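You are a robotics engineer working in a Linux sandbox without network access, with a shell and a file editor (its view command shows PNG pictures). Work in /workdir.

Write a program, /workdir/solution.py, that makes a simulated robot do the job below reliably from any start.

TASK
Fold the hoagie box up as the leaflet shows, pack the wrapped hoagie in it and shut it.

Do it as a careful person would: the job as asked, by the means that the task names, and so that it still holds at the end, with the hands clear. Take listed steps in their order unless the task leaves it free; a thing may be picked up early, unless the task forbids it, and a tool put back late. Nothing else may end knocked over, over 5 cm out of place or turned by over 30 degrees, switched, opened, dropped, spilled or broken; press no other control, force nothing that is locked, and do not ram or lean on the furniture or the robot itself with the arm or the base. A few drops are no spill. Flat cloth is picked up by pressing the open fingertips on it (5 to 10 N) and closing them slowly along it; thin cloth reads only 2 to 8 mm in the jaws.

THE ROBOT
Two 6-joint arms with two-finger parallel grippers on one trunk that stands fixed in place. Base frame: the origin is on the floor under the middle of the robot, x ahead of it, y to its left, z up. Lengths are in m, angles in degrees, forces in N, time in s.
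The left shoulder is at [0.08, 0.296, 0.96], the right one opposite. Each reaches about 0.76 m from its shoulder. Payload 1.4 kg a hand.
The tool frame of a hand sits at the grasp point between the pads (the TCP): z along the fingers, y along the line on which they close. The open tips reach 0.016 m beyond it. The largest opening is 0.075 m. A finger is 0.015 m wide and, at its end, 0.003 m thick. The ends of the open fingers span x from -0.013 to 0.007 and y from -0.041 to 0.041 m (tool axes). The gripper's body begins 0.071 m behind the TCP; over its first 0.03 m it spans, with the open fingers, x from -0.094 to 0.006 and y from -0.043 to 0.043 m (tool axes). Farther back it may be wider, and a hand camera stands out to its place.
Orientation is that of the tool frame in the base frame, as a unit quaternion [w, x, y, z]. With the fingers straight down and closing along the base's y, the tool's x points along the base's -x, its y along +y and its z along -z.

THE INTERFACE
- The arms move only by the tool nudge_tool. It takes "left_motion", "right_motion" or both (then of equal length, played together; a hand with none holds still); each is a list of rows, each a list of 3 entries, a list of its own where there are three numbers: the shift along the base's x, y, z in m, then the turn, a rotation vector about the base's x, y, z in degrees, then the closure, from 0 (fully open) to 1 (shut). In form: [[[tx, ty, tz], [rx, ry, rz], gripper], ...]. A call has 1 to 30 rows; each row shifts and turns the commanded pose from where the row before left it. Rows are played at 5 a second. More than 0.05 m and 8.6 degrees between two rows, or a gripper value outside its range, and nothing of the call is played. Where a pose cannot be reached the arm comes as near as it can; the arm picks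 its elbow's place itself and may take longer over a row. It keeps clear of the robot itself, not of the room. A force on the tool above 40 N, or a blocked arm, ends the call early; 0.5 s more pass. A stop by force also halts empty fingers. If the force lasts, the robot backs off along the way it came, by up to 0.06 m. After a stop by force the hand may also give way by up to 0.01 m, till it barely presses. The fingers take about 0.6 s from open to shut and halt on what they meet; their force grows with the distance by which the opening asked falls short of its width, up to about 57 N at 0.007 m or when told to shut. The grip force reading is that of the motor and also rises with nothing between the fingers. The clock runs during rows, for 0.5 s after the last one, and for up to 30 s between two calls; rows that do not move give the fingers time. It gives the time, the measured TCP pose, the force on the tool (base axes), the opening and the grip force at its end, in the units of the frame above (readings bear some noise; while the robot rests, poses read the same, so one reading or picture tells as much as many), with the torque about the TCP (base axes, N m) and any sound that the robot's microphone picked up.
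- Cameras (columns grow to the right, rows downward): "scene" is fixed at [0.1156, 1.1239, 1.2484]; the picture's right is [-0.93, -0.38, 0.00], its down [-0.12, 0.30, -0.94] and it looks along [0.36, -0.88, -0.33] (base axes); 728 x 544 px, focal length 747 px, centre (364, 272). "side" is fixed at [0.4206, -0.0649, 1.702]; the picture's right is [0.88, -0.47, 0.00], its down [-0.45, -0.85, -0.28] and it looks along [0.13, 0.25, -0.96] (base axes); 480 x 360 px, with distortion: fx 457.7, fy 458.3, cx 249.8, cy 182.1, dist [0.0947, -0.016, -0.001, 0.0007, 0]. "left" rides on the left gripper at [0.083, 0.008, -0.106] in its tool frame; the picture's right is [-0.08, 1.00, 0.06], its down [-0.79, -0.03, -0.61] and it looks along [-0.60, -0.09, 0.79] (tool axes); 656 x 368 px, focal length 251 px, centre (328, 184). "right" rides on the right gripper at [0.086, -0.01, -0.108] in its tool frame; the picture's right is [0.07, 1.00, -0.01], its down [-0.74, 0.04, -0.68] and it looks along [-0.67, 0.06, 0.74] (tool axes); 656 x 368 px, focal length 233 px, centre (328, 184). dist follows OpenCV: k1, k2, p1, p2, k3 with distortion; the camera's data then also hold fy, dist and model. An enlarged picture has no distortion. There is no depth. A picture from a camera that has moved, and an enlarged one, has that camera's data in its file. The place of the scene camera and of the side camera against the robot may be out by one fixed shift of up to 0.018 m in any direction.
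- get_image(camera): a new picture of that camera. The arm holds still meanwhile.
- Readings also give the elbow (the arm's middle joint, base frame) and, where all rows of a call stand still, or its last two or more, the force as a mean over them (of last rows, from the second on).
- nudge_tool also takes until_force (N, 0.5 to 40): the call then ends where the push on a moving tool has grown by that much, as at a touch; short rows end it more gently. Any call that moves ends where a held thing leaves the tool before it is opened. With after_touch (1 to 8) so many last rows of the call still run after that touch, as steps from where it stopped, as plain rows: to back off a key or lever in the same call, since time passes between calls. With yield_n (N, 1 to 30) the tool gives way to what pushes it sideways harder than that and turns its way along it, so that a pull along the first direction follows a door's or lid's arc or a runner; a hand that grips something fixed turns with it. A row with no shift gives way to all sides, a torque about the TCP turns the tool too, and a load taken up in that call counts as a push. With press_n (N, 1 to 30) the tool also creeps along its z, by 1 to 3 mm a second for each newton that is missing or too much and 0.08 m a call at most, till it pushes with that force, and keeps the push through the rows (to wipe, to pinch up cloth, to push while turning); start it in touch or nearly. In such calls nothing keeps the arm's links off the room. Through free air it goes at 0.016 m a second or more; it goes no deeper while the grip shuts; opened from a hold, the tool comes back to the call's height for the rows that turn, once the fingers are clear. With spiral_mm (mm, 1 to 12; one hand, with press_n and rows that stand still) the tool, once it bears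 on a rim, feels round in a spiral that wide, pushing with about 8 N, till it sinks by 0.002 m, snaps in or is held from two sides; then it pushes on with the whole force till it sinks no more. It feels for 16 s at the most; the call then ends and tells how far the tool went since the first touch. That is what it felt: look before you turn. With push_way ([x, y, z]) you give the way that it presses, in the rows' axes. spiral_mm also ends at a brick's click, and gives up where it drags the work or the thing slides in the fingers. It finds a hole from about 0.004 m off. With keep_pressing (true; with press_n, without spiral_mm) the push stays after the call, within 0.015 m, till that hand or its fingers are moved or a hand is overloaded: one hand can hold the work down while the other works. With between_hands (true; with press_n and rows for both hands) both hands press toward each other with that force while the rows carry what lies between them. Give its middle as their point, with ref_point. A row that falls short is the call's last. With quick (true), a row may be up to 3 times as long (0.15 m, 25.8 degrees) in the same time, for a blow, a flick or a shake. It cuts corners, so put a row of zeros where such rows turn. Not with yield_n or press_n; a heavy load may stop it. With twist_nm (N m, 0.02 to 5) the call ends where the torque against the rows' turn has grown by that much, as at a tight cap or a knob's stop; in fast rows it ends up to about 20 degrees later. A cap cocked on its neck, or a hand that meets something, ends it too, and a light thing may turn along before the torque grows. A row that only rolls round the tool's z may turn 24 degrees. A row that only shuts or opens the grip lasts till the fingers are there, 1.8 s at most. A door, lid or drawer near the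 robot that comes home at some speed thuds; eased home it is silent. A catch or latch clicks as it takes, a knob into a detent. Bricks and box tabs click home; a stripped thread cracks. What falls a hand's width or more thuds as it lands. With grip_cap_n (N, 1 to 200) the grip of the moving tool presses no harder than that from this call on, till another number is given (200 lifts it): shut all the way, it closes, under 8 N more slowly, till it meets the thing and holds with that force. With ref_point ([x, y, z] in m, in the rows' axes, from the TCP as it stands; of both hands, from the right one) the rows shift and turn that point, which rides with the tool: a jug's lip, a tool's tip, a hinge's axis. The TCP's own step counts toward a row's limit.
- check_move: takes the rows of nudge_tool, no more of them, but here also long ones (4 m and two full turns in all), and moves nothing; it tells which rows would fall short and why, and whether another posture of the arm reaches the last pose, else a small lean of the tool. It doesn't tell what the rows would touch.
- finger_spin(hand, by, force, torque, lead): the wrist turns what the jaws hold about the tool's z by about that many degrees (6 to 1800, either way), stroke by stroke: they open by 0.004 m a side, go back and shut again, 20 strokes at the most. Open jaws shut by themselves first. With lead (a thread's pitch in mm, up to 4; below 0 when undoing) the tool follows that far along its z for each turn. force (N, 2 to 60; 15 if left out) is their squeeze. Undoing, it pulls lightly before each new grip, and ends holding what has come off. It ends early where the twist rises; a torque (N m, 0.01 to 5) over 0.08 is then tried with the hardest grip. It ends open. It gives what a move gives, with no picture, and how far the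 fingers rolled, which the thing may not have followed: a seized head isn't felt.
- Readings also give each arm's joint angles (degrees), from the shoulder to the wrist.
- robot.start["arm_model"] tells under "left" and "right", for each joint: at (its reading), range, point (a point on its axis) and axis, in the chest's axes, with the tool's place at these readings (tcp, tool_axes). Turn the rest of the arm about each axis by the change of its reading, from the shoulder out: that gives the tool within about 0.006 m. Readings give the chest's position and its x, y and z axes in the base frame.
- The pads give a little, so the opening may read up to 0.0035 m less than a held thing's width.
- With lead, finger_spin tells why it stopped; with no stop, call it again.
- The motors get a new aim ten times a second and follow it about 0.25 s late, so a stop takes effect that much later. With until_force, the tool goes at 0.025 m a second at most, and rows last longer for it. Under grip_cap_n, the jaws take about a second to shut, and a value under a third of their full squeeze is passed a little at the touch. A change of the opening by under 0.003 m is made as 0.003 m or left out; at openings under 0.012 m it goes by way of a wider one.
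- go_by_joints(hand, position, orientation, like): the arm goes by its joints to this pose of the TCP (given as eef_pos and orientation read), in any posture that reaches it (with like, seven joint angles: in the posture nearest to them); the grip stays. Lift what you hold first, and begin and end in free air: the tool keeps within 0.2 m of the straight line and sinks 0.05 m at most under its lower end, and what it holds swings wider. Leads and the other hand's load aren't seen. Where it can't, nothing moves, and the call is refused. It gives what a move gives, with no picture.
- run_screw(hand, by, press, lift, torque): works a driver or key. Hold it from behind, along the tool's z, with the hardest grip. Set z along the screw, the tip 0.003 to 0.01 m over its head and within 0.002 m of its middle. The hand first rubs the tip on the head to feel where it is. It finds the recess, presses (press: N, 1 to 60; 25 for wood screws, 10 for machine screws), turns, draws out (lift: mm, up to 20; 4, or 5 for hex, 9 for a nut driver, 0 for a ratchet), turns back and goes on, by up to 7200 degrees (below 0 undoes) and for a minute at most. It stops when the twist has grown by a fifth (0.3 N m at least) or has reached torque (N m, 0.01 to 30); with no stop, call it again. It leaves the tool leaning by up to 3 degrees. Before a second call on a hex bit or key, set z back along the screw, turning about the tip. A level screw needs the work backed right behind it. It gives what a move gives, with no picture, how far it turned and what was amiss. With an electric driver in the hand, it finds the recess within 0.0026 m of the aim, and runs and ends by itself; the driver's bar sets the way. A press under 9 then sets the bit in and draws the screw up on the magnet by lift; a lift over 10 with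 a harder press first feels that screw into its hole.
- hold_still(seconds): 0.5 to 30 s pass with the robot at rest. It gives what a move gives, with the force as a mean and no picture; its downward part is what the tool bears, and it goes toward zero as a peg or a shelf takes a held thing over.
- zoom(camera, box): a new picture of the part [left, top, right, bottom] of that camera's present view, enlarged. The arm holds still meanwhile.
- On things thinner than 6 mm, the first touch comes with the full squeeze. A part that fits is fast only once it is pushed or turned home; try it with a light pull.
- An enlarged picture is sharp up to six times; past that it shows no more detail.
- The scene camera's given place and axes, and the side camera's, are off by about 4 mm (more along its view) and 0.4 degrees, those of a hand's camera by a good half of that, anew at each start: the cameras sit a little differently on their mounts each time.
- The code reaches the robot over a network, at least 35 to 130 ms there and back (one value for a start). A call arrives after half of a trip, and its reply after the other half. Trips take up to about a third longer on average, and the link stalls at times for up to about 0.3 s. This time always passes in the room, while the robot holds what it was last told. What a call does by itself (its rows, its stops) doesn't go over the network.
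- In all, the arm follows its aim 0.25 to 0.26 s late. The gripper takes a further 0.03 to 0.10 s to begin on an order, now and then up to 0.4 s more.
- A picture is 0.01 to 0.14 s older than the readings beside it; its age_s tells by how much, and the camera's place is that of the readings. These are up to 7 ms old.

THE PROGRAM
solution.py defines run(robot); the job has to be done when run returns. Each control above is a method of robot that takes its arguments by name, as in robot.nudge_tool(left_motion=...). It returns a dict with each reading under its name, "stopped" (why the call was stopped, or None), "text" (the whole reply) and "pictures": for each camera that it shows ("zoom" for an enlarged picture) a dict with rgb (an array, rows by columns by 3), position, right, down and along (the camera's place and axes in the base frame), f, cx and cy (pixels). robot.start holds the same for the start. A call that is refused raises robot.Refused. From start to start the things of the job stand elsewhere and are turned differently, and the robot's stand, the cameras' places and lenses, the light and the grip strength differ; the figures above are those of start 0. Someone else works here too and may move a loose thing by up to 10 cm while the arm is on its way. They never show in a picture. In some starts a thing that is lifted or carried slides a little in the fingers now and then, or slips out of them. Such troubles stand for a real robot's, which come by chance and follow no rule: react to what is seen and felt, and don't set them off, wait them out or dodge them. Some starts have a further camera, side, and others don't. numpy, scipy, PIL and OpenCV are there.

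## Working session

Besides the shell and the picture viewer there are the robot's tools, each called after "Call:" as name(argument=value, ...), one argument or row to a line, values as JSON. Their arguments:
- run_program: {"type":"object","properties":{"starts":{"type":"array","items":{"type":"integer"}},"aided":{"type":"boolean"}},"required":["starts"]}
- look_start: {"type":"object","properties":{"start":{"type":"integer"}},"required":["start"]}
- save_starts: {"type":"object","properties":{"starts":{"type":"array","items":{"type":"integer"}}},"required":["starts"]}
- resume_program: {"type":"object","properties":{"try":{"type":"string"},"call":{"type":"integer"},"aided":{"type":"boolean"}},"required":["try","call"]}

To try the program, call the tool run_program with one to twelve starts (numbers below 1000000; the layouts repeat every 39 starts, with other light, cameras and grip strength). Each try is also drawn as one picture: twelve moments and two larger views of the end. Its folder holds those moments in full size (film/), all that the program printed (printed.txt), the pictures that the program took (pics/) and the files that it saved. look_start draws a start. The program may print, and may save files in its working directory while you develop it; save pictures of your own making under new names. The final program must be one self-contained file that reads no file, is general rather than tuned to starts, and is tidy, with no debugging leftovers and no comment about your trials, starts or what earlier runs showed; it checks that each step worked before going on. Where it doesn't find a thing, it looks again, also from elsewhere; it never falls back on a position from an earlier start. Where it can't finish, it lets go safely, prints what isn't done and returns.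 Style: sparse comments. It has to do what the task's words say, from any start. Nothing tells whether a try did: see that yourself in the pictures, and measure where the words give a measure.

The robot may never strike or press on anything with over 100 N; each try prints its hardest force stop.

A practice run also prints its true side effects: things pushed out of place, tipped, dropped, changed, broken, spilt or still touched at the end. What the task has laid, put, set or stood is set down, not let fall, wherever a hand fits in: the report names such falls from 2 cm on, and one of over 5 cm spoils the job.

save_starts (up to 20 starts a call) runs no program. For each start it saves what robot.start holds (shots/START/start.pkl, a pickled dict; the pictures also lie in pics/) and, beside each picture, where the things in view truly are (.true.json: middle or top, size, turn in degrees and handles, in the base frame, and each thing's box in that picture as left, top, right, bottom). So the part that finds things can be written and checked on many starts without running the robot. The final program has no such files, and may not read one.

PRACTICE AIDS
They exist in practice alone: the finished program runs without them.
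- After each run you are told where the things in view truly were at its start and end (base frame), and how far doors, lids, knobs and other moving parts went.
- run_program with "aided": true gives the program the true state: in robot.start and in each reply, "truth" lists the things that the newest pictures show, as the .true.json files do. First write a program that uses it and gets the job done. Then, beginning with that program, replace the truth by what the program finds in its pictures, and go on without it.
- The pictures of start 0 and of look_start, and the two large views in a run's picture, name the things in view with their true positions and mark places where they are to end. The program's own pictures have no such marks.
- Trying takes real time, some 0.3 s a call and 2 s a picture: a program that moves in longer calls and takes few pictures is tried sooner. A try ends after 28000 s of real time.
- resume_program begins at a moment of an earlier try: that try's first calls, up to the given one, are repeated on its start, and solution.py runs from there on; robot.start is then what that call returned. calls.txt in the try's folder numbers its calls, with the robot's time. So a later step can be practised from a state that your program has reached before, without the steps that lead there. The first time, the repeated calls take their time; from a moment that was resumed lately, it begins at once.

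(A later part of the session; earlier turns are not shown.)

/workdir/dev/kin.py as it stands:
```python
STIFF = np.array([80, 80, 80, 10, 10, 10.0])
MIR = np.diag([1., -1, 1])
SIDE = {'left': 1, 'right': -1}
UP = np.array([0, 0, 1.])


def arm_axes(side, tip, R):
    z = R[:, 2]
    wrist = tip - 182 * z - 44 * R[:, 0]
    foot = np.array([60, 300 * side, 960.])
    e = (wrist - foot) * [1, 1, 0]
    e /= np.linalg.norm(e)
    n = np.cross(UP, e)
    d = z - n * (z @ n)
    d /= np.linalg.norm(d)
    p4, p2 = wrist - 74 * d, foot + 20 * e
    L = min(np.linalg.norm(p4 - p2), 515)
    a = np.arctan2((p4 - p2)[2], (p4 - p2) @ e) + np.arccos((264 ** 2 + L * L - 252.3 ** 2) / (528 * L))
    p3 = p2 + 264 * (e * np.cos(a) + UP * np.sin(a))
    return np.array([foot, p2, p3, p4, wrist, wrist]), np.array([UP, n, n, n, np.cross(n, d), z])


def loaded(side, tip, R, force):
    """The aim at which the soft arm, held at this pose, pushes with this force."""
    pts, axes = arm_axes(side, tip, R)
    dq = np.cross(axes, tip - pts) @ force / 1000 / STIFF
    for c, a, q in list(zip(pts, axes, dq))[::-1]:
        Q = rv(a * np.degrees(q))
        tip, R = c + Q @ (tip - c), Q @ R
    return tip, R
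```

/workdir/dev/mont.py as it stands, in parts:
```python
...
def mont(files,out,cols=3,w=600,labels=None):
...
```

```bash
cd /workdir && cat /tmp/cal1.py /tmp/cal2.py; cp /tmp/cal1.py /tmp/cal2.py dev/; ls runs | tail -20; ls runs/069_start10 runs/069_start10/film
```

```text
import pickle,sys,time
exec(open('/workdir/src/a_geo.py').read()+open('/workdir/src/c_vis.py').read())
np.set_printoptions(precision=1,suppress=True,linewidth=200)
def q2R(q): return Rotation.from_quat([*q[1:],q[0]]).as_matrix()
FINGER=np.array([(-1,2,-4,8),(-4,3,-15,11),(-9,5,-28,17),(-17,8,-44,25),(-12,11,-64,24),(-45,11,-64,25),(-78,11,-72,22)],float)
PALM=np.array([(x,y,-98,27) for x in (-12,-45,-78) for y in (-28,0,28)]+[(-44,0,-h,38) for h in (130,165,200)],float)
def spheres(r):
    S=[]
    for h in HAND.values():
        R=q2R(r[h+'_orientation']); p=np.array(r[h+'_eef_pos'])*1000+16*R[:,2]; f=FINGER+[0,r[h+'_opening']*500,0,0]
        A=np.vstack([f,f*[1,-1,1,1],PALM]); S.append(np.c_[A[:,:3]@R.T+p,A[:,3]])
    return np.vstack(S)
def tstate(T):
    x=np.zeros(len(KEYS)); x[:3]=np.array(T['hoagie box']['centre'])*1000-[0,0,1.5]
    P=[];Q=[]
    for n,(u,v) in {'hoagie box':(0,0),'left outer wall':(0,146.2),'right outer wall':(0,-146.2),'left wall top':(0,180.1),'right wall top':(0,-180.1),'front wall':(-83,0),'back wall':(83,0)}.items():
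        if n in T: P.append(u+1j*v); Q.append(complex(*T[n]['centre'][:2])*1000)
    P,Q=np.array(P),np.array(Q); a=np.angle(((Q-Q.mean())*(P-P.mean()).conj()).sum()); c=Q.mean()-np.exp(1j*a)*P.mean()
    x[:2]=c.real,c.imag; x[5]=np.degrees(a); return x
def camfit(v,x):
    fr=panel_frames(x); sh=np.zeros(6); sig=vec(10,10,10,4,4,4)
    for reach in (16,16,12,8,8,5,3,2,1.5,1.5):
        E=Edges(v,fr,sh); p=E.pixels(fr,sh)
        if len(p)<10: return sh,0,0,None
        d,w=E.search(p,np.full(len(p),reach))
        J=np.stack([((E.pixels(fr,sh+np.eye(6)[i]*.01)-p)*E.across).sum(1)/.01 for i in range(6)],1)
        W=w*E.weight/reach**2; H=J.T@(J*W[:,None])+np.diag(sig**-2.); sh=sh+np.linalg.solve(H,J.T@(W*d)-sh/sig**2)
    return sh,w.mean(),len(w),H
def draw(v,x,sh=np.zeros(6)):
    fr=panel_frames(x); E=Edges(v,fr,sh); im=(255*(v.rgb[...,::-1]/255.)**.7).astype(np.uint8)
    for p,r in zip(E.pixels(fr,sh),E.rim): cv2.circle(im,tuple((p*16).astype(int)),20,(0,255,0) if r else (255,0,255),-1,cv2.LINE_AA,4)
    return im
if __name__=='__main__':
    OUT={}; acc=0;cnt=0
    uu,vv=np.meshgrid(np.arange(-125,285,.4),np.arange(-10,260,.4),indexing='ij')
    for n in (10,30,7):
        T,D=pickle.load(open(f'/workdir/runs/070_start{n}/cal.pkl','rb')); x=tstate(T)
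        for s,h in HAND.items():
            for i,(r,P,cmd) in enumerate(D):
                v=View(h,P[h],spheres(r)); sh,q,N,H=camfit(v,x)
                R=q2R(r[h+'_orientation']); p=np.array(r[h+'_eef_pos'])*1000+16*R[:,2]
                e=v.eye+sh[:3]+rot(sh[3:])@(p-v.eye)-p
                OUT[n,s,i]=dict(r=r,p=p,R=R,eye=v.eye,sh=sh,H=H,q=q,e=e)
                if n==10: print(h,i,'tip',e,'rot',sh[3:],'tool',R.T@sh[3:],f'{q:.2f}',N)
                if q>.6:
                  for m in (1,-1):
                    W=np.stack([uu,vv*m,uu*0+2.5],-1)@Rz(x[5]).T+x[:3]; px=v.project(W,sh); ray=W-v.eye; d=np.linalg.norm(ray,axis=-1)
                    w=v.within(px,2)*(ray[...,2]/d)**4/d**3*~cv2.resize(v.hidden(W[::8,::8]).astype(np.uint8),W.shape[1::-1]).astype(bool)
                    im=pick(v.warm,px); im=im-np.median(im[(abs(uu)<50)&(vv<100)&(w>0)]) if ((abs(uu)<50)&(vv<100)&(w>0)).any() else None
                    if im is not None: acc=acc+w*im; cnt=cnt+w
    pickle.dump(OUT,open('/tmp/cal_out.pkl','wb'))
    im=cv2.cvtColor(np.clip((acc/(cnt+1e-15)+.7)*300,0,255).astype(np.uint8),cv2.COLOR_GRAY2BGR)
    for k,(_,_,_,o) in PANELS.items(): cv2.polylines(im,[(((np.array(o)-[-125,-10])/.4)[:,::-1]*16).astype(np.int32)],True,(0,0,255),1,cv2.LINE_AA,4)
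    cv2.imwrite('/workdir/view/m.png',im.transpose(1,0,2))
import pickle,numpy as np
exec(open('/workdir/src/a_geo.py').read()); rv=rot; exec(open('/workdir/dev/kin.py').read())
np.set_printoptions(precision=1,suppress=True,linewidth=200)
OUT=pickle.load(open('/tmp/cal_out.pkl','rb'))
def basis(s,o,at):
    pts,ax=arm_axes(s,o['p'],o['R']); k=np.pi/180; R=o['R']
    tw=lambda a,c:np.r_[np.cross(a,at-c)*k,a]
    return {'joint':(np.array([tw(a,c) for a,c in zip(ax,pts)]),[1.5,1.5,1.5,3,3,3]),
     'base':(np.c_[np.eye(3),np.zeros((3,3))],[10]*3),
     'tool':(np.c_[R.T,np.zeros((3,3))],[10]*3),
     'toolrot':(np.array([tw(a,o['p']) for a in R.T]),[3]*3),
     'grav':(np.array([tw(ax[i],pts[i])*np.cross(o['p']-120*R[:,2]-44*R[:,0]-pts[i],-UP)@np.eye(1)*1 if 0 else tw(ax[i],pts[i])*(np.cross(o['p']-120*R[:,2]-44*R[:,0]-pts[i],-UP)@ax[i])/300 for i in range(1,5)]),[1]*4),
     'cam':(np.vstack([np.c_[R.T,np.zeros((3,3))],[tw(a,o['eye']) for a in R.T]]),[2]*3+[.25]*3)}
for model in (['joint','cam'],['joint','cam','base'],['joint','cam','tool'],['joint','cam','grav'],['joint','cam','base','grav','tool','toolrot']):
    print(model)
    for n in (10,30,7):
        for s in (1,-1):
            O=[OUT[n,s,i] for i in range(12) if OUT[n,s,i]['q']>.55]
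            A=[np.vstack([basis(s,o,o['eye'])[m][0] for m in model]).T for o in O]; sg=np.concatenate([basis(s,O[0],0*UP)[m][1] for m in model])
            W=vec(1,1,1,4,4,4); a=np.vstack([x*W[:,None] for x in A]); y=np.concatenate([o['sh']*W for o in O])
            c=np.linalg.solve(a.T@a+np.diag(sg**-2.),a.T@y); res=np.array([o['sh']-x@c for o,x in zip(O,A)])
            e=np.array([r[:3]+np.cross(np.radians(r[3:]),o['p']-o['eye']) for r,o in zip(res,O)])
            print(' ',n,s,len(O),f"raw max {max(np.linalg.norm(o['e']) for o in O):.0f} res tip rms {np.sqrt((e**2).sum(1).mean()):.2f} rot {np.sqrt((res[:,3:]**2).sum(1).mean()):.2f}",c if len(model)<4 else '')
053_start10
054_start10
055_start10
056_start10
057_start10
058_start10
059_start10
060_start10
061_start10
062_start10
063_start10
064_start10
065_start10
066_start10
067_start10
068_start10
069_start10
070_start10
070_start30
070_start7
runs/069_start10:
calls.txt
film
film.png
log.txt
pics
printed.txt
rec.pkl
solution.py

runs/069_start10/film:
00_399s.png
01_399s.png
02_420s.png
03_420s.png
04_420s.png
05_424s.png
06_424s.png
07_452s.png
08_452s.png
09_452s.png
10_452s.png
11_452s.png
```

```bash
cd /workdir && python3 -c "
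import pickle,json
s=pickle.load(open('shots/10/start.pkl','rb'))
for k,v in s.items():
    if k=='pictures':
        for c,p in v.items(): print(c,{a:(b if a!='rgb' else b.shape) for a,b in p.items()})
    elif k!='text': print(k,str(v)[:1500])
print(open('shots/10/pics/000_scene.true.json').read()[:3000])
"; cat runs/069_start10/log.txt; cat runs/065_start10/log.txt
```

```text
stopped None
t 0.0
left_eef_pos [0.2823, 0.1807, 1.0134]
left_orientation [0.002, -0.001, 1.0, 0.002]
left_contact_force [-0.3, 0.3, 0.4]
left_moment [0.01, 0.01, 0.0]
left_opening 0.075
left_gripper_force 0.1
left_joint angles [24.3, 4.6, 0.0, 92.2, 83.1, 90.2, 24.3]
left_elbow [0.0971, 0.2831, 1.223]
right_eef_pos [0.3048, -0.1361, 0.9726]
right_orientation [-0.001, 0.0, 1.0, 0.002]
right_contact_force [0.6, 0.2, -0.5]
right_moment [0.01, 0.01, -0.01]
right_opening 0.075
right_gripper_force 0.2
right_joint angles [29.5, 13.2, 0.0, 91.6, 75.3, 89.8, 29.5]
right_elbow [0.1301, -0.2611, 1.2169]
chest position [-0.0001, -0.0, 0.96]
chest axes [[1.0, 0.0001, 0.0], [-0.0001, 1.0, 0.0], [0.0, 0.0, 1.0]]
scene {'position': array([0.1638, 0.7649, 1.1932]), 'right': array([-0.8873, -0.4611,  0.    ]), 'down': array([-0.1916,  0.3687, -0.9096]), 'along': array([ 0.4194, -0.8071, -0.4155]), 'f': 649.3, 'cx': 364.0, 'cy': 272.0, 'age_s': 0.097, 'rgb': (544, 728, 3)}
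right {'position': array([ 0.2229, -0.1429,  1.0823]), 'right': array([-0.1507,  0.9886,  0.0045]), 'down': array([0.7989, 0.119 , 0.5895]), 'along': array([ 0.5822,  0.0925, -0.8077]), 'f': 211.3, 'cx': 328.0, 'cy': 184.0, 'age_s': 0.079, 'rgb': (368, 656, 3)}
left {'position': array([0.1972, 0.1855, 1.1203]), 'right': array([0.1396, 0.9902, 0.007 ]), 'down': array([ 0.7363, -0.1085,  0.6679]), 'along': array([ 0.6622, -0.088 , -0.7442]), 'f': 217.2, 'cx': 328.0, 'cy': 184.0, 'age_s': 0.095, 'rgb': (368, 656, 3)}
side {'position': array([ 0.3428, -0.1279,  1.6862]), 'right': array([ 0.8494, -0.5277,  0.    ]), 'down': array([-0.4932, -0.7938, -0.356 ]), 'along': array([ 0.1878,  0.3024, -0.9345]), 'f': 433.2, 'cx': 235.4, 'cy': 185.4, 'fy': 432.4, 'dist': array([ 0.067 , -0.0161,  0.0003, -0.0003,  0.    ]), 'model': 'radial', 'age_s': 0.089, 'rgb': (360, 480, 3)}
arm_model {'left': {'at': [24.25, 4.57, 0.0, 92.22, 83.13, 90.22, 24.31], 'range': [[-148.0, 173.0], [-88.0, 118.0], [0.0, 0.0], [2.0, 175.0], [-88.0, 88.0], [2.0, 178.0], [-118.0, 118.0]], 'point': [[0.06, 0.3, -0.0409], [0.0782, 0.2918, 0.0], [0.0782, 0.2918, 0.0], [0.0974, 0.2831, 0.2632], [0.3257, 0.1803, 0.2938], [0.3618, 0.164, 0.2198], [0.3259, 0.1804, 0.1845]], 'axis': [[0.0, 0.0, -1.0], [0.4107, 0.9118, 0.0], [0.0, 0.0, 0.0], [0.4107, 0.9118, 0.0], [0.4107, 0.9118, 0.0], [0.9118, -0.4107, 0.0014], [-0.0029, -0.003, 1.0]], 'slides': [False, False, False, False, False, False, False], 'tcp': [0.2823, 0.1807, 0.0534], 'tool_axes': [[-1.0, -0.0011, -0.0029], [-0.0011, 1.0, 0.003], [0.0029, 0.003, -1.0]]}, 'right': {'at': [29.49, 13.17, 0.0, 91.56, 75.29, 89.78, 29.49], 'range': [[-148.0, 173.0], [-88.0, 118.0], [0.0, 0.0], [2.0, 175.0], [-88.0, 88.0], [2.0, 178.0], [-118.0, 118.0]], 'point': [[0.06, -0.3,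 -0.0409], [0.0774, -0.2901, 0.0], [0.0774, -0.2901, 0.0], [0.1297, -0.2605, 0.2571], [0.3493, -0.1364, 0.2528], [0.3836, -0.117, 0.1788], [0.3492, -0.1363, 0.1435]], 'axis': [[0.0, 0.0, 1.0], [-0.4923, 0.8704, 0.0], [0.0, 0.0, 0.0], [-0.4923, 0.8704, 0.0], [-0.4923, 0.8704, 0.0], [-0.8704, -0.4923, 0.0004], [-0.0022, 0.0031, -1.0]], 'slides': [False, False, False, False, False, False, False], 'tcp': [0.3049, -0.1359, 0.0126], 'tool_axes': [[-1.0, 0.0, 0.0022], [0.0, 1.0, 0.0031], [-0.0022, 0.0031, -1.0]]}}
{"time_s": 0.0, "things": [{"name": "hoagie box", "centre": [0.439, 0.093, 0.732], "size": [0.231, 0.105, 0.003], "yaw": -92.0, "tilt": 0, "foot_top_z": [0.73, 0.733], "box": [336, 324, 486, 435]}, {"name": "wrapped hoagie", "centre": [0.616, -0.139, 0.753], "size": [0.18, 0.055, 0.045], "yaw": -10.0, "tilt": 0, "foot_top_z": [0.73, 0.775], "box": [329, 243, 425, 295]}, {"name": "hoagie box inside", "top": [0.443, 0.093, 0.733], "size": [0.187, 0.078], "yaw": -92.0}, {"name": "hoagie box right front ear", "centre": [0.353, -0.04, 0.732], "handles": [[0.357, -0.057, 0.732]], "moves": "turns", "axis": [-1.0, 0.03, 0.0], "pivot": [0.352, -0.017, 0.732], "now": -0.0, "shut_open": [90.0, 0.0], "box": [487, 329, 530, 354]}, {"name": "hoagie box right inner wall", "centre": [0.432, -0.12, 0.732], "handles": [[0.432, -0.143, 0.732]], "moves": "turns", "axis": [-1.0, 0.03, 0.0], "pivot": [0.433, -0.09, 0.732], "now": 0.0, "shut_open": [90.0, 0.0], "box": [438, 292, 510, 322]}, {"name": "hoagie box right wall top", "centre": [0.433, -0.087, 0.732], "moves": "turns", "axis": [-1.0, 0.03, 0.0], "pivot": [0.434, -0.084, 0.732], "now": 0.0, "shut_open": [90.0, 0.0], "box": [437, 307, 499, 323]}, {"name": "hoagie box right outer wall", "centre": [0.435, -0.053, 0.732], "moves": "turns",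 "axis": [-1.0, 0.03, 0.0], "pivot": [0.436, -0.023, 0.732], "now": 0.0, "shut_open": [90.0, 0.0], "box": [418, 308, 501, 343]}, {"name": "hoagie box left front ear", "centre": [0.362, 0.231, 0.732], "handles": [[0.367, 0.248, 0.732]], "moves": "turns", "axis": [1.0, -0.03, 0.0], "pivot": [0.359, 0.208, 0.732], "now": -0.0, "shut_open": [90.0, 0.0], "box": [401, 433, 465, 473]}, {"name": "hoagie box front wall", "centre": [0.357, 0.096, 0.732], "moves": "turns", "axis": [0.03, 1.0, 0.0], "pivot": [0.387, 0.095, 0.732], "now": -0.0, "shut_open": [90.0, 0.0], "box": [416, 343, 527, 451]}, {"name": "hoagie box left outer wall", "centre": [0.444, 0.24, 0.732], "moves": "turns", "axis": [1.0, -0.03, 0.0], "pivot": [0.443, 0.209, 0.732], "now": -0.0, "shut_open": [90.0, 0.0], "box": [306, 406, 415, 468]}, {"name": "hoagie box right back ear", "centre": [0.516, -0.045, 0.732], "handles": [[0.512, -0.062, 0.732]], "moves": "turns", "axis": [-1.0, 0.03, 0.0], "pivot": [0.519, -0.022, 0.732], "now": 0.0, "shut_open": [90.0, 0.0], "box": [382, 305, 427, 325]}, {"name": "hoagie box left wall top", "centre": [0.445, 0.273, 0.732], "moves": "turns", "axis": [1.0, -0.03, 0.0], "pivot": [0.445, 0.27, 0.732], "now": 0.0, "shut_open": [90.0, 0.0], "box": [306, 436, 388, 470]}, {"name": "hoagie box left inner wall", "centre": [0.446, 0.307, 0.732], "handles": [[0.447, 0.329, 0.732]], "moves": "turns", "axis": [1.0, -0.03, 0.0], "pivot": [0.445, 0.277, 0.732], "now": 0.0, "shut_open": [90.0, 0.0], "box": [277, 439, 385, 506]}, {"name": "hoagie box left back ear", "centre": [0.525, 0.226, 0.732], "handles": [[0.522, 0.243, 0.732]], "moves": "turns", "axis": [1.0, -0.03, 0.0], "pivot": [0.527, 0.203, 
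B t406.7 R[-30 -3 163] d[-9 -1 -4] f[0 -2 0] | F=89.5 B=91.3 Lid=24.6 T=56.9 lfe=89.5 lbe=89.5 lo=89.6 lt=79.8 rt=79.1 li=99.4 ri=100.1 lw=99.2 rw=96.7 | box[0 0 1] y-98 t0
B t408.8 R[-33 -4 149] d[-7 -2 -9] f[-1 -2 3] | Lid=26.3 T=74.8 | box[0 0 1] y-98 t0
B t411.1 R[-28 -4 121] d[-6 -1 -13] f[-2 -2 5] | Lid=31.7 T=113.2 rfe=89.5 | box[0 0 1] y-98 t0
A t414.9 L[19 3 129] d[-0 -3 -1] f[4 -1 1] R[-28 -4 121] d[-6 -1 -13] f[-2 -1 5] |  | box[0 0 1] y-98 t0
34 t418.1 L[9 3 125] d[-21 -1 -13] f[0 1 0] R[-26 -5 111] d[6 -2 0] f[-4 -2 3] | Lid=37.5 T=115.7 ro=89.6 | box[7 0 1] y-96 t0
44 t420.3 L[7 -0 116] d[-28 1 -15] f[3 0 3] R[-33 1 99] d[5 -3 3] f[-3 1 2] | Lid=44.2 T=113.9 | box[7 0 1] y-96 t0
54 t422.2 L[-2 -1 107] d[-30 3 -16] f[5 -1 3] R[-39 -0 83] d[8 -1 6] f[-3 0 0] | Lid=54.6 T=113.0 | box[7 0 1] y-96 t0
66 t424.2 L[-9 -1 95] d[-35 6 -18] f[5 -1 2] R[-45 1 65] d[10 -1 8] f[-4 -2 2] | Lid=66.7 T=106.7 lw=98.7 | box[7 0 1] y-96 t0
72 t426.2 L[-12 1 89] d[-30 13 -24] f[3 -1 3] R[-71 -1 79] d[0 1 4] f[-0 1 -1] | Lid=71.6 T=103.0 lw=98.3 | box[6 -0 1] y-96 t0
90 t430.8 L[-19 5 65] d[-31 21 -36] f[0 -1 11] | Lid=91.4 T=88.2 | box[3 2 1] y-96 t0
held t443.4 |  | box[3 2 1] y-96 t0
free t445.9 |  | box[3 2 1] y-96 t0
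free t451.5 |  | box[3 2 1] y-96 t0
pinch t333.0 L[59 130 123] d[-1 1 -5] f[-0 1 1] R[55 -132 119] d[3 1 -1] f[1 -1 2] | B=89.7 Lid=-3.0 lfe=89.5 lbe=89.5 lo=89.6 ro=89.6 lt=79.7 rt=79.2 li=99.5 ri=100.0 lw=-1.4 rw=-2.0 | box[2 1 1] y-99 t0
0.0021 0.0021
90 t337.4 L[27 102 118] d[-5 7 -8] f[-1 5 -1] | lw=89.3 rw=-0.4 | box[1 0 1] y-98 t0
110 t338.6 L[31 92 117] d[-5 6 -6] f[-1 3 1] | B=90.3 lw=109.1 | box[3 0 2] y-98 t1
125 t339.7 L[36 87 116] d[-6 4 -3] f[-2 4 1] | lw=124.9 | box[5 -0 2] y-99 t1
off t347.0 | lw=70.7 rw=-0.9 | box[5 -0 2] y-99 t1
in t352.1 L[61 81 118] d[3 -7 2] f[0 3 0] R[53 -133 119] d[1 7 -3] f[-1 -1 4] | Lid=-4.1 lw=140.7 rw=-1.5 | box[2 1 1] y-99 t0
in t353.3 L[55 80 116] d[-1 -6 -0] f[-1 2 -1] | B=90.7 lw=137.5 rw=-5.3 | box[10 3 1] y-103 t0
flat t354.9 L[56 81 116] d[-2 1 -4] f[1 -1 -0] | lw=166.7 rw=-3.1 | box[5 2 1] y-100 t0
0.0102 1.4
90 t359.2 R[33 -102 122] d[-9 -8 -10] f[0 -2 3] | lw=167.1 rw=87.8 | box[8 3 1] y-99 t0
110 t360.4 R[36 -92 122] d[-9 -6 -9] f[-2 -2 3] | Lid=-4.6 rw=108.6 | box[8 3 1] y-99 t0
125 t361.4 R[40 -87 122] d[-8 -3 -8] f[0 -4 2] | rw=123.1 | box[8 3 1] y-99 t0
off t368.8 | rw=69.7 | box[9 3 1] y-98 t0
in t373.9 L[52 78 115] d[1 -6 2] f[-1 1 1] R[59 -83 114] d[6 7 7] f[-2 -2 0] | Lid=-5.8 T=0.4 lw=168.0 rw=135.7 | box[1 -1 1] y-98 t0
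in t375.1 R[52 -81 109] d[3 6 7] f[2 -0 1] | T=0.9 rw=138.2 | box[4 -1 1] y-96 t0
flat t376.1 R[54 -84 109] d[0 2 3] f[-2 -1 0] | Lid=-4.5 lw=167.0 rw=169.5 | box[4 -0 1] y-98 t0
0.0083 1.6
off t383.9 | Lid=-10.7 lw=99.4 rw=96.8 | box[4 -0 1] y-99 t0
```

View /workdir/runs/069_start10/film.png

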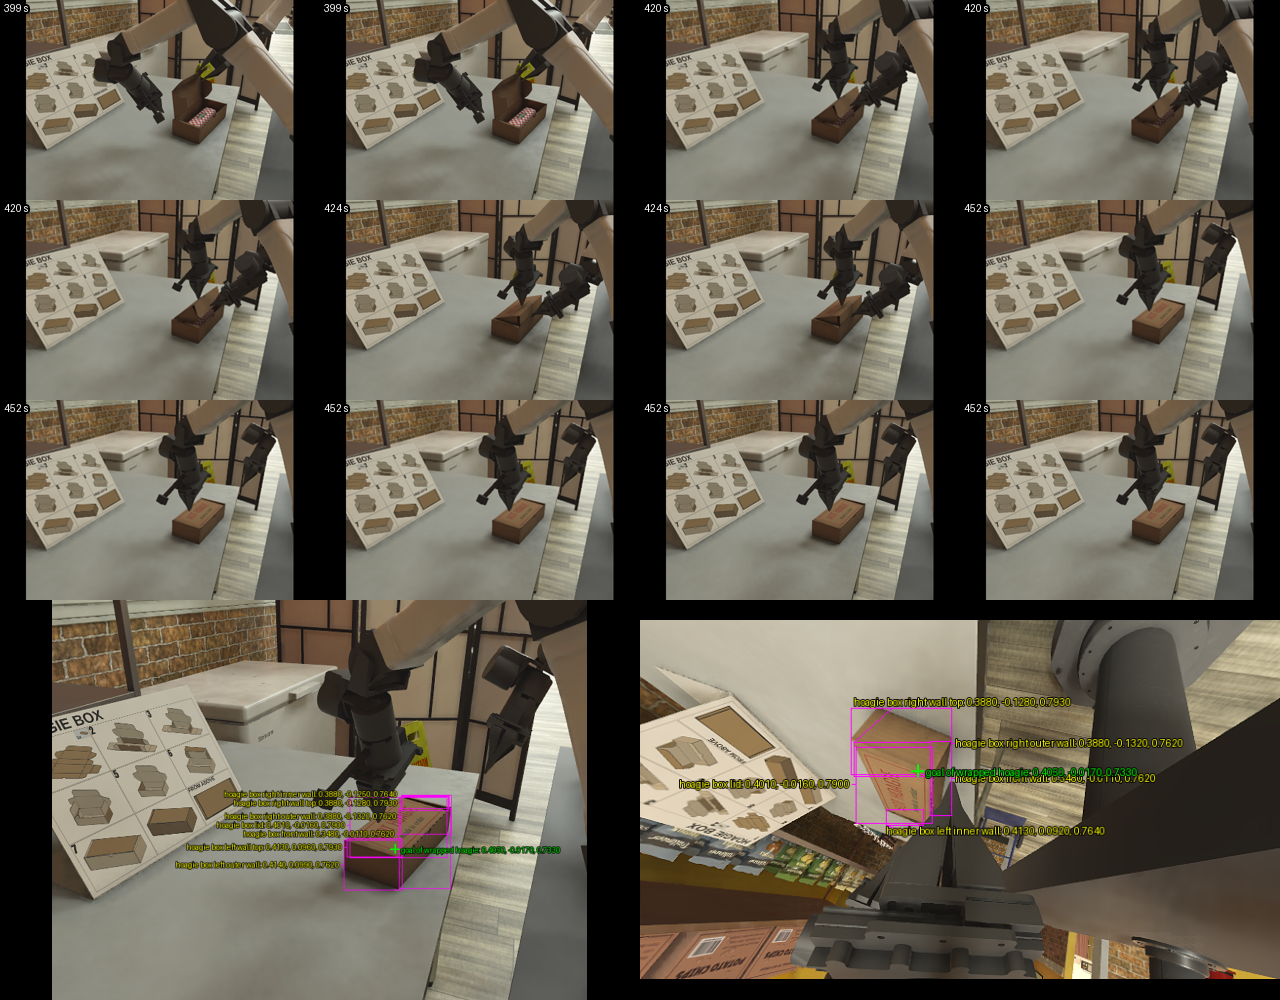

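```bash
cd /workdir && for r in 030 045 046 055 056 057; do echo == $r; cat runs/${r}_start10/log.txt | cut -c1-230; done; tail -12 runs/030_start10/solution.py
```

```text
== 030
seesaw t26.0 R[-99 -26 -2] d[-1 -4 -8] f[0 1 3] | F=-2.5 | box[-2 0 16] y-86 t14
around t27.6 L[170 129 58] d[-0 1 -2] f[0 1 0] | F=-2.5 | box[-2 0 16] y-86 t14
shut t28.8 | F=-8.7 Lid=6.9 lw=33.9 | box[-2 0 9] y-86 t7
0.0021 53.8
flat t31.3 L[170 120 35] d[4 2 -0] f[-4 -1 1] | B=2.0 Lid=3.6 lw=52.8 | box[-7 4 1] y-87 t0
hold t36.0 R[2 -29 5] d[-34 -37 -42] f[-0 1 17] | B=3.2 Lid=2.5 lw=53.1 | box[-6 5 1] y-87 t0
B50 t38.7 L[102 120 115] d[-4 -4 3] f[3 -1 -2] | B=49.0 Lid=7.3 lw=53.8 | box[-7 5 1] y-87 t0
carried t44.1 L[242 129 76] d[2 2 0] f[-2 -0 -0] | B=19.9 Lid=1.7 rfe=1.5 ro=1.5 lw=52.1 | box[71 22 4] y-91 t2
open t46.9 | B=18.4 Lid=0.7 lw=29.4 | box[76 22 18] y-92 t19
box [419 92 730] -1.9834766945093065
hold t54.4 R[-40 -29 4] d[-49 -54 -61] f[-0 -0 16] | B=17.1 lw=29.4 | box[-3 -0 1] y-92 t0
under t57.2 L[201 105 22] d[-0 -9 -0] f[-3 1 1] | B=16.3 Lid=-0.4 lw=49.9 | box[-2 -1 1] y-93 t0
69.0 t59.9 L[110 101 128] d[-5 -9 14] f[2 0 -3] | B=63.7 Lid=7.1 lw=37.5 | box[-2 -1 1] y-93 t1
93.5 t61.3 L[51 100 143] d[-10 -5 8] f[6 1 -2] | B=91.0 Lid=7.0 lw=30.4 | box[-2 -1 1] y-93 t0
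118.0 t62.8 L[-13 97 134] d[-8 -0 -1] f[5 2 -1] | B=117.7 Lid=7.0 lw=30.4 | box[-2 -1 1] y-93 t0
off t67.3 | B=55.0 Lid=1.1 lw=30.4 | box[-2 -1 1] y-93 t0
hold t76.6 R[-30 -169 -0] d[-95 -72 -57] f[-1 -1 23] | B=54.8 lw=30.4 | box[-2 -2 1] y-93 t0
under t79.2 L[159 96 103] d[2 0 2] f[-1 -0 -2] | B=54.8 Lid=1.0 lw=30.4 | box[-2 -2 1] y-93 t0
112.0 t81.9 L[1 94 140] d[-8 2 -1] f[5 1 1] | B=113.1 Lid=4.3 lw=30.4 | box[-2 -2 1] y-93 t0
140.0 t83.3 L[-55 96 98] d[-12 2 -2] f[3 1 2] | B=115.0 Lid=2.5 lw=30.4 rw=-20.7 | box[-50 2 1] y-78 t0
168.0 t84.9 L[-77 101 33] d[-20 -2 -5] f[3 1 -1] | B=94.4 Lid=-0.7 lw=30.3 rw=-14.6 | box[-88 -7 1] y-65 t0
off t90.5 | B=59.4 lw=30.2 rw=-14.6 | box[-95 -9 1] y-63 t0
tipped t98.3 L[167 68 133] d[-1 2 -5] f[4 2 0] | B=59.4 Lid=0.5 lw=30.2 rw=-14.6 | box[-98 -16 1] y-64 t0
pinch t101.8 R[-67 -46 84] d[4 1 -2] f[1 0 0] | B=59.4 Lid=0.5 lw=30.2 rw=-14.6 | box[-98 -16 1] y-64 t0
0.0
   SHORT left  row 8 (row 8: joint 4 at its end (1 is at the shoulder); short by 0.024 m and 2.0 degrees)
F90 t106.5 R[-57 -56 23] d[1 0 -2] f[-3 -3 1] | B=59.4 Lid=0.5 lw=30.2 rw=-14.6 | box[-98 -16 1] y-64 t0
off t109.9 | B=59.4 Lid=0.5 lw=30.2 rw=-14.6 | box[-98 -16 1] y-64 t0
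hold t118.2 L[22 61 -2] d[-90 29 -50] f[-1 -1 19] | B=58.8 Lid=-0.8 lw=29.9 rw=-14.5 | box[-212 -78 -43] y-69 t22
under t120.4 R[-101 -69 20] d[2 -1 -2] f[-2 -1 2] |  | box[-145 -164 -706] y-90 t39 heard:thud
109.0 t123.9 R[-8 -76 63] d[2 1 -2] f[-1 -0 -1] |  | box[-145 -164 -706] y-90 t39
142.5 t125.3 R[-9 -89 21] d[2 1 -1] f[-1 -1 2] |  | box[-145 -164 -706] y-90 t39
176.0 t127.1 R[-16 -90 4] d[-12 -6 -29] f[-7 -8 18] |  | box[-145 -164 -706] y-90 t39
off t132.1 |  | box[-145 -164 -706] y-90 t39
done t134.6 |  | box[-145 -164 -706] y-90 t39
== 045
off t68.2 L[98 74 58] d[-3 1 -2] f[4 0 -1] | B=71.2 Lid=1.3 lw=29.7 | box[0 0 1] y-89 t0
135 t71.4 L[13 75 54] d[-30 4 -12] f[5 0 1] | B=135.8 Lid=1.2 lbe=-2.3 rbe=-2.3 lw=29.6 | box[0 0 1] y-89 t0
142 t73.2 L[9 75 47] d[-55 10 -23] f[5 -0 6] R[-36 -15 2] d[-50 -63 -82] f[-3 -0 16] | B=141.4 Lid=-0.9 lbe=-13.5 rbe=-13.5 lw=29.6 | box[0 0 1] y-89 t0
148 t74.7 L[4 76 42] d[-73 18 -33] f[8 -0 10] R[-36 -15 2] d[-50 -63 -82] f[-3 -0 17] | B=144.4 Lid=-5.8 lbe=-21.1 rbe=-21.1 lw=29.6 | box[0 0 1] y-89 t0
152 t76.1 L[1 76 38] d[-91 26 -41] f[9 0 16] R[-36 -15 2] d[-50 -63 -82] f[-2 -0 16] | B=147.7 Lid=-11.3 lbe=-29.4 rbe=-29.4 lw=29.6 | box[0 0 1] y-89 t0
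154 t77.3 L[-0 77 34] d[-108 34 -47] f[10 -2 18] R[-36 -15 2] d[-50 -63 -82] f[-2 1 15] | B=150.5 Lid=-16.0 lbe=-40.2 rbe=-40.2 lw=29.6 | box[0 0 1] y-89 t0
156 t78.6 L[-5 77 24] d[-119 43 -45] f[13 -4 20] R[-36 -15 2] d[-50 -63 -82] f[-3 -1 16] | B=160.4 Lid=-32.1 lbe=-74.9 rbe=-74.9 lw=29.6 | box[0 0 1] y-89 t0
held t87.2 | B=160.7 Lid=-32.6 lbe=-77.3 rbe=-77.3 lw=29.6 | box[-1 0 1] y-89 t0
off t93.6 | B=95.7 Lid=-14.7 lbe=-44.0 rbe=-44.0 lw=29.6 | box[-1 0 1] y-89 t0
off t98.5 | B=95.4 Lid=-14.7 lbe=-38.5 rbe=-44.0 lw=29.6 | box[0 0 1] y-89 t0
== 046
tipped t103.1 | B=82.6 Lid=-15.5 lbe=-35.3 lw=29.6 | box[11 5 20] y-92 t15
pinch t106.6 | F=23.3 B=87.4 Lid=-16.7 lbe=-30.7 rbe=-29.2 lw=29.5 | box[25 10 18] y-90 t16
F90 t112.0 | F=85.9 B=91.6 Lid=-16.5 rbe=-34.8 lw=29.5 | box[24 15 1] y-89 t0
lfe t121.3 | F=86.5 B=91.6 Lid=-16.5 lfe=137.5 lbe=-34.8 rbe=-34.8 lw=29.5 | box[0 0 1] y-89 t0
lfe t123.6 | F=86.5 B=91.6 Lid=-16.5 lfe=78.1 lbe=-34.8 rbe=-34.8 lw=29.5 | box[0 0 1] y-89 t0
lbe t135.3 | F=87.4 B=119.0 Lid=-15.1 lfe=78.1 rbe=-34.9 lw=49.7 | box[-3 1 1] y-87 t0
lbe t137.7 | F=87.7 B=95.9 Lid=-15.1 lfe=78.1 lbe=-2.6 rbe=-34.9 lw=29.6 | box[-5 1 1] y-86 t0
0.0021
wing t146.1 L[61 132 119] d[-1 -1 2] f[-2 -1 -0] | F=87.1 B=100.2 Lid=-10.4 lfe=78.1 lbe=-2.7 rbe=-34.9 lw=-16.7 | box[3 -0 1] y-87 t0
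   SHORT left  row 3 (row 3: joint 4 at its end (1 is at the shoulder); short by 0.011 m and 0.0 degrees)
wing t149.1 | F=87.1 B=96.0 Lid=-13.0 lfe=78.1 lbe=-2.7 rbe=-34.9 lw=-3.3 | box[3 -0 1] y-87 t0
lifted t152.7 | F=85.5 B=94.2 Lid=-13.1 lfe=78.1 lbe=-2.7 rbe=-34.9 ro=1.8 | box[3 4 6] y-85 t2
pinch t155.8 L[-23 220 48] d[3 -2 4] f[-0 0 -0] | F=90.1 B=92.5 Lid=-13.6 lfe=78.1 lbe=-2.8 rbe=-34.9 lo=2.9 lt=14.9 li=14.8 | box[3 2 9] y-85 t3
0.0021
down t158.9 L[-28 220 41] d[8 -15 20] f[1 4 -3] | F=89.5 B=92.5 Lid=-13.6 lfe=78.1 lbe=-2.8 rbe=-34.9 lo=2.9 ro=1.6 lt=19.5 li=13.6 | box[6 4 7] y-84 t7
68 t163.6 L[-45 183 75] d[25 -33 30] f[2 6 -8] | F=92.3 B=92.5 Lid=-13.6 lfe=78.1 lbe=-3.1 rbe=-34.9 lo=3.0 ro=2.9 lt=68.0 li=6.0 lw=-3.2 | box[5 6 26] y-81 t21
off t166.5 | F=79.1 B=89.3 Lid=-14.6 lfe=78.1 lbe=-3.1 rbe=-34.9 lt=35.4 lw=-3.2 | box[11 6 1] y-82 t0
90 t171.2 | F=79.1 B=89.3 Lid=-14.6 lfe=78.1 lbe=-3.1 rbe=-34.9 lt=36.2 lw=-3.2 | box[0 0 1] y-82 t0
== 055
cap25 t280.1 R[-17 -108 29] d[5 -4 -3] f[-3 -0 6] | F=91.0 B=88.1 lfe=89.5 rfe=89.6 lbe=89.5 rbe=89.6 lo=89.6 ro=90.1 lt=79.7 rt=78.4 li=99.5 ri=89.1 | box[0 0 1] y-99 t0
0.0182 9.2
cap8 t280.9 R[-17 -109 29] d[5 -3 -3] f[-2 -1 3] | rfe=90.0 rbe=90.0 rt=73.8 ri=96.3 | box[0 0 1] y-99 t0
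0.016 10.1
z18 t282.6 R[-17 -110 28] d[-11 -15 -22] f[-0 1 10] | rt=72.9 ri=98.0 | box[0 0 1] y-99 t0
z12 t284.5 R[-18 -112 16] d[-16 -16 -19] f[-2 0 12] | rt=69.6 ri=110.5 | box[0 0 1] y-99 t0
loose t288.3 | rfe=87.2 rbe=84.8 ro=50.9 rt=44.8 ri=61.1 | box[0 0 1] y-99 t0
== 056
   STOP stopped in row 2 (right hand): the held thing left the tool; the commanded pose is now the measured one
w10 t280.8 R[-18 -112 29] d[0 0 0] f[-0 -1 -2] | F=91.0 B=88.1 Lid=-11.0 rfe=89.7 lbe=89.5 rbe=89.7 lo=89.6 ro=90.2 lt=79.7 rt=69.8 li=99.5 ri=110.2 | box[1 0 1] y-99 t0
0.0099 3.2
w10 t281.6 R[-16 -112 29] d[4 0 -1] f[-2 -2 2] | rt=71.1 ri=109.0 | box[2 0 1] y-99 t0
0.0099 4.5
z20 t283.3 R[-16 -112 23] d[-13 -12 -16] f[-1 -0 7] | rt=77.0 ri=103.3 | box[2 0 1] y-99 t0
0.0101 4.7
z12 t284.5 R[-16 -112 13] d[-18 -16 -16] f[-0 0 6] | B=88.9 rt=80.0 ri=100.4 | box[2 0 1] y-99 t0 heard:click, click
0.0099 4.2
   STOP stopped in row 1 (right hand): the held thing left the tool; the commanded pose is now the measured one
loose t288.3 | ro=89.6 rt=79.2 ri=100.0 | box[2 0 1] y-99 t0
end t291.2 L[-22 -5 137] d[-34 57 -44] f[-1 -1 -1] R[-22 -115 85] d[2 3 5] f[1 -0 -1] | lw=-3.1 | box[2 0 1] y-99 t0
end t293.9 L[-58 228 145] d[-2 2 -5] f[-3 1 -1] R[-42 -200 139] d[2 0 1] f[-1 -0 -0] |  | box[2 0 1] y-99 t0
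{'name': 'wrapped hoagie', 'centre': [0.616, -0.139, 0.753], 'size': [0.18, 0.055, 0.045], 'yaw': -10.0, 'tilt': 0, 'foot_top_z': [0.73, 0.775]}
== 057
   SHORT right row 16 (row 16: the arm can't take that pose from this posture; short by 0.007 m and 0.0 degrees)
grip t304.9 R[254 -83 5] d[1 1 3] f[-1 -0 -0] | B=89.2 Lid=-11.0 lbe=89.5 rbe=89.5 lo=89.6 ro=89.6 lt=79.7 rt=79.2 li=99.5 ri=100.0 lw=-3.1 | box[0 0 1] y-99 t0
0.0462 4.5
lift t308.6 R[243 -88 16] d[12 6 17] f[-0 -0 -3] |  | box[0 0 1] y-99 t0
0.0426 {'name': 'wrapped hoagie', 'centre': [0.606, -0.145, 0.758], 'size': [0.18, 0.055, 0.045], 'yaw': -8.0, 'tilt': 2, 'foot_top_z': [0.734, 0.782]}
over t317.2 R[-11 -10 86] d[6 10 9] f[-3 -3 -2] | F=90.7 rfe=89.5 | box[0 0 1] y-99 t0
in t323.8 R[-3 2 14] d[4 5 1] f[1 0 4] |  | box[0 0 1] y-99 t0
{'name': 'wrapped hoagie', 'centre': [0.376, -0.014, 0.756], 'size': [0.18, 0.055, 0.045], 'yaw': 83.0, 'tilt': 0, 'foot_top_z': [0.733, 0.778]}
pinch t333.2 L[59 130 128] d[-1 1 -7] f[5 2 2] R[55 -133 121] d[2 2 -1] f[-0 -1 0] | Lid=-3.2 lw=-1.7 rw=-2.5 | box[2 1 1] y-99 t0
0.0021 0.0021
   SHORT left  row 18 (row 18: the arm would meet the other arm; short by 0.003 m and 3.0 degrees)
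   SHORT right row 18 (row 18: the arm would meet the other arm; short by 0.003 m and 3.0 degrees)
   STOP stopped in row 18 (left hand): the arm was blocked (arm near the other arm); the commanded pose is now the measured one
110 t340.0 L[29 95 121] d[0 0 0] f[1 0 2] R[35 -97 123] d[0 0 0] f[1 -0 2] | Lid=-1.6 lw=102.1 rw=103.4 | box[7 -1 1] y-97 t0
off t343.1 | Lid=-7.4 lw=56.1 rw=56.8 | box[6 -1 1] y-97 t0
in t347.6 L[50 102 118] d[-3 -22 2] f[2 7 1] R[51 -102 116] d[-4 22 4] f[-2 -7 3] | Lid=-13.7 lw=105.4 rw=107.2 | box[2 0 1] y-97 t0
flat t348.9 | Lid=-10.2 T=0.6 lw=84.7 rw=94.1 | box[1 0 1] y-97 t0
flat t352.5 |  | box[1 0 1] y-97 t0
0.0102 0.0105
off t355.9 | Lid=-9.0 T=-1.5 lw=58.0 rw=59.2 | box[1 0 1] y-97 t0
    b.go(right=[P(t,M=.3*max(t-S,0)/(F1-S)) for t in np.linspace(F1,S-20,7)],step=12); q=P(S-20); b.hint(F=S)
    b.go(right=[(q[0]+[-15,-20,60],q[1],1)]); b.st('off',[])
    p,R=b.at('left'); b.go(left=[(p+[0,0,2],R,1),(p+[-20,10,80],R,1)]); b.st('done',[])
def walls(b):
    b.go(left=([60,220,110],wingpose(30)[1],1))
    back(b,20,118,(-36,-30),HOLD2,15)
    back(b,56,168,(-22,-165),O(-15,30,90),24)
    tipF(b,84)
    front(b,42,176)
def run(robot):
    b=Bot(robot); b.pic('side'); b.frame()
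    first(b,.42,.09,0); walls(b)
```

```bash
cd /workdir && cat dev/mont.py; python3 - <<'P'
import sys,json,cv2,numpy as np
sys.path.insert(0,'dev')
from mont import mont
ims=[];lab=[]
for n in (8,18,35,3):
    for c in ('right','left','scene'):
        ims.append(cv2.resize(cv2.imread(f'shots/{n}/pics/000_{c}.png'),(656,368)) if c!='scene' else cv2.imread(f'shots/{n}/pics/000_{c}.png')[150:518,36:692]); lab.append(f'{n}{c}')
mont(ims,'view/m.png',3,560,lab)
P
for r in 056 065 069; do stat -c '%y %n' runs/${r}_start10/solution.py runs/${r}_start10/film.png; done; ls -l --time-style=full-iso runs/070_start*/film.png
```

```text
import sys,cv2,numpy as np
def mont(files,out,cols=3,w=600,labels=None):
    ims=[]
    for i,f in enumerate(files):
        im=cv2.imread(f) if isinstance(f,str) else f
        if im is None: im=np.zeros((300,400,3),np.uint8)
        im=cv2.resize(im,(w,int(im.shape[0]*w/im.shape[1])),interpolation=cv2.INTER_AREA if w<im.shape[1] else cv2.INTER_CUBIC)
        lab=labels[i] if labels else (f[-28:] if isinstance(f,str) else str(i))
        cv2.putText(im,lab,(4,14),0,0.45,(0,255,255),1)
        ims.append(im)
    h=max(i.shape[0] for i in ims)
    ims=[np.pad(i,((0,h-i.shape[0]),(0,0),(0,0))) for i in ims]
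    while len(ims)%cols: ims.append(np.zeros_like(ims[0]))
    cv2.imwrite(out,np.vstack([np.hstack(ims[i:i+cols]) for i in range(0,len(ims),cols)]))
if __name__=='__main__':
    mont(sys.argv[4:],sys.argv[1],int(sys.argv[2]),int(sys.argv[3]))
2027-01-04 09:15:53.112266583 +0000 runs/056_start10/solution.py
1970-01-01 00:00:00.000000000 +0000 runs/056_start10/film.png
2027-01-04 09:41:03.109862371 +0000 runs/065_start10/solution.py
1970-01-01 00:00:00.000000000 +0000 runs/065_start10/film.png
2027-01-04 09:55:30.819680587 +0000 runs/069_start10/solution.py
1970-01-01 00:00:00.000000000 +0000 runs/069_start10/film.png
-rw-r--r-- 1 agent agent 1314798 1970-01-01 00:00:00.000000000 +0000 runs/070_start10/film.png
-rw-r--r-- 1 agent agent 1111446 1970-01-01 00:00:00.000000000 +0000 runs/070_start30/film.png
-rw-r--r-- 1 agent agent 1289478 1970-01-01 00:00:00.000000000 +0000 runs/070_start7/film.png
```

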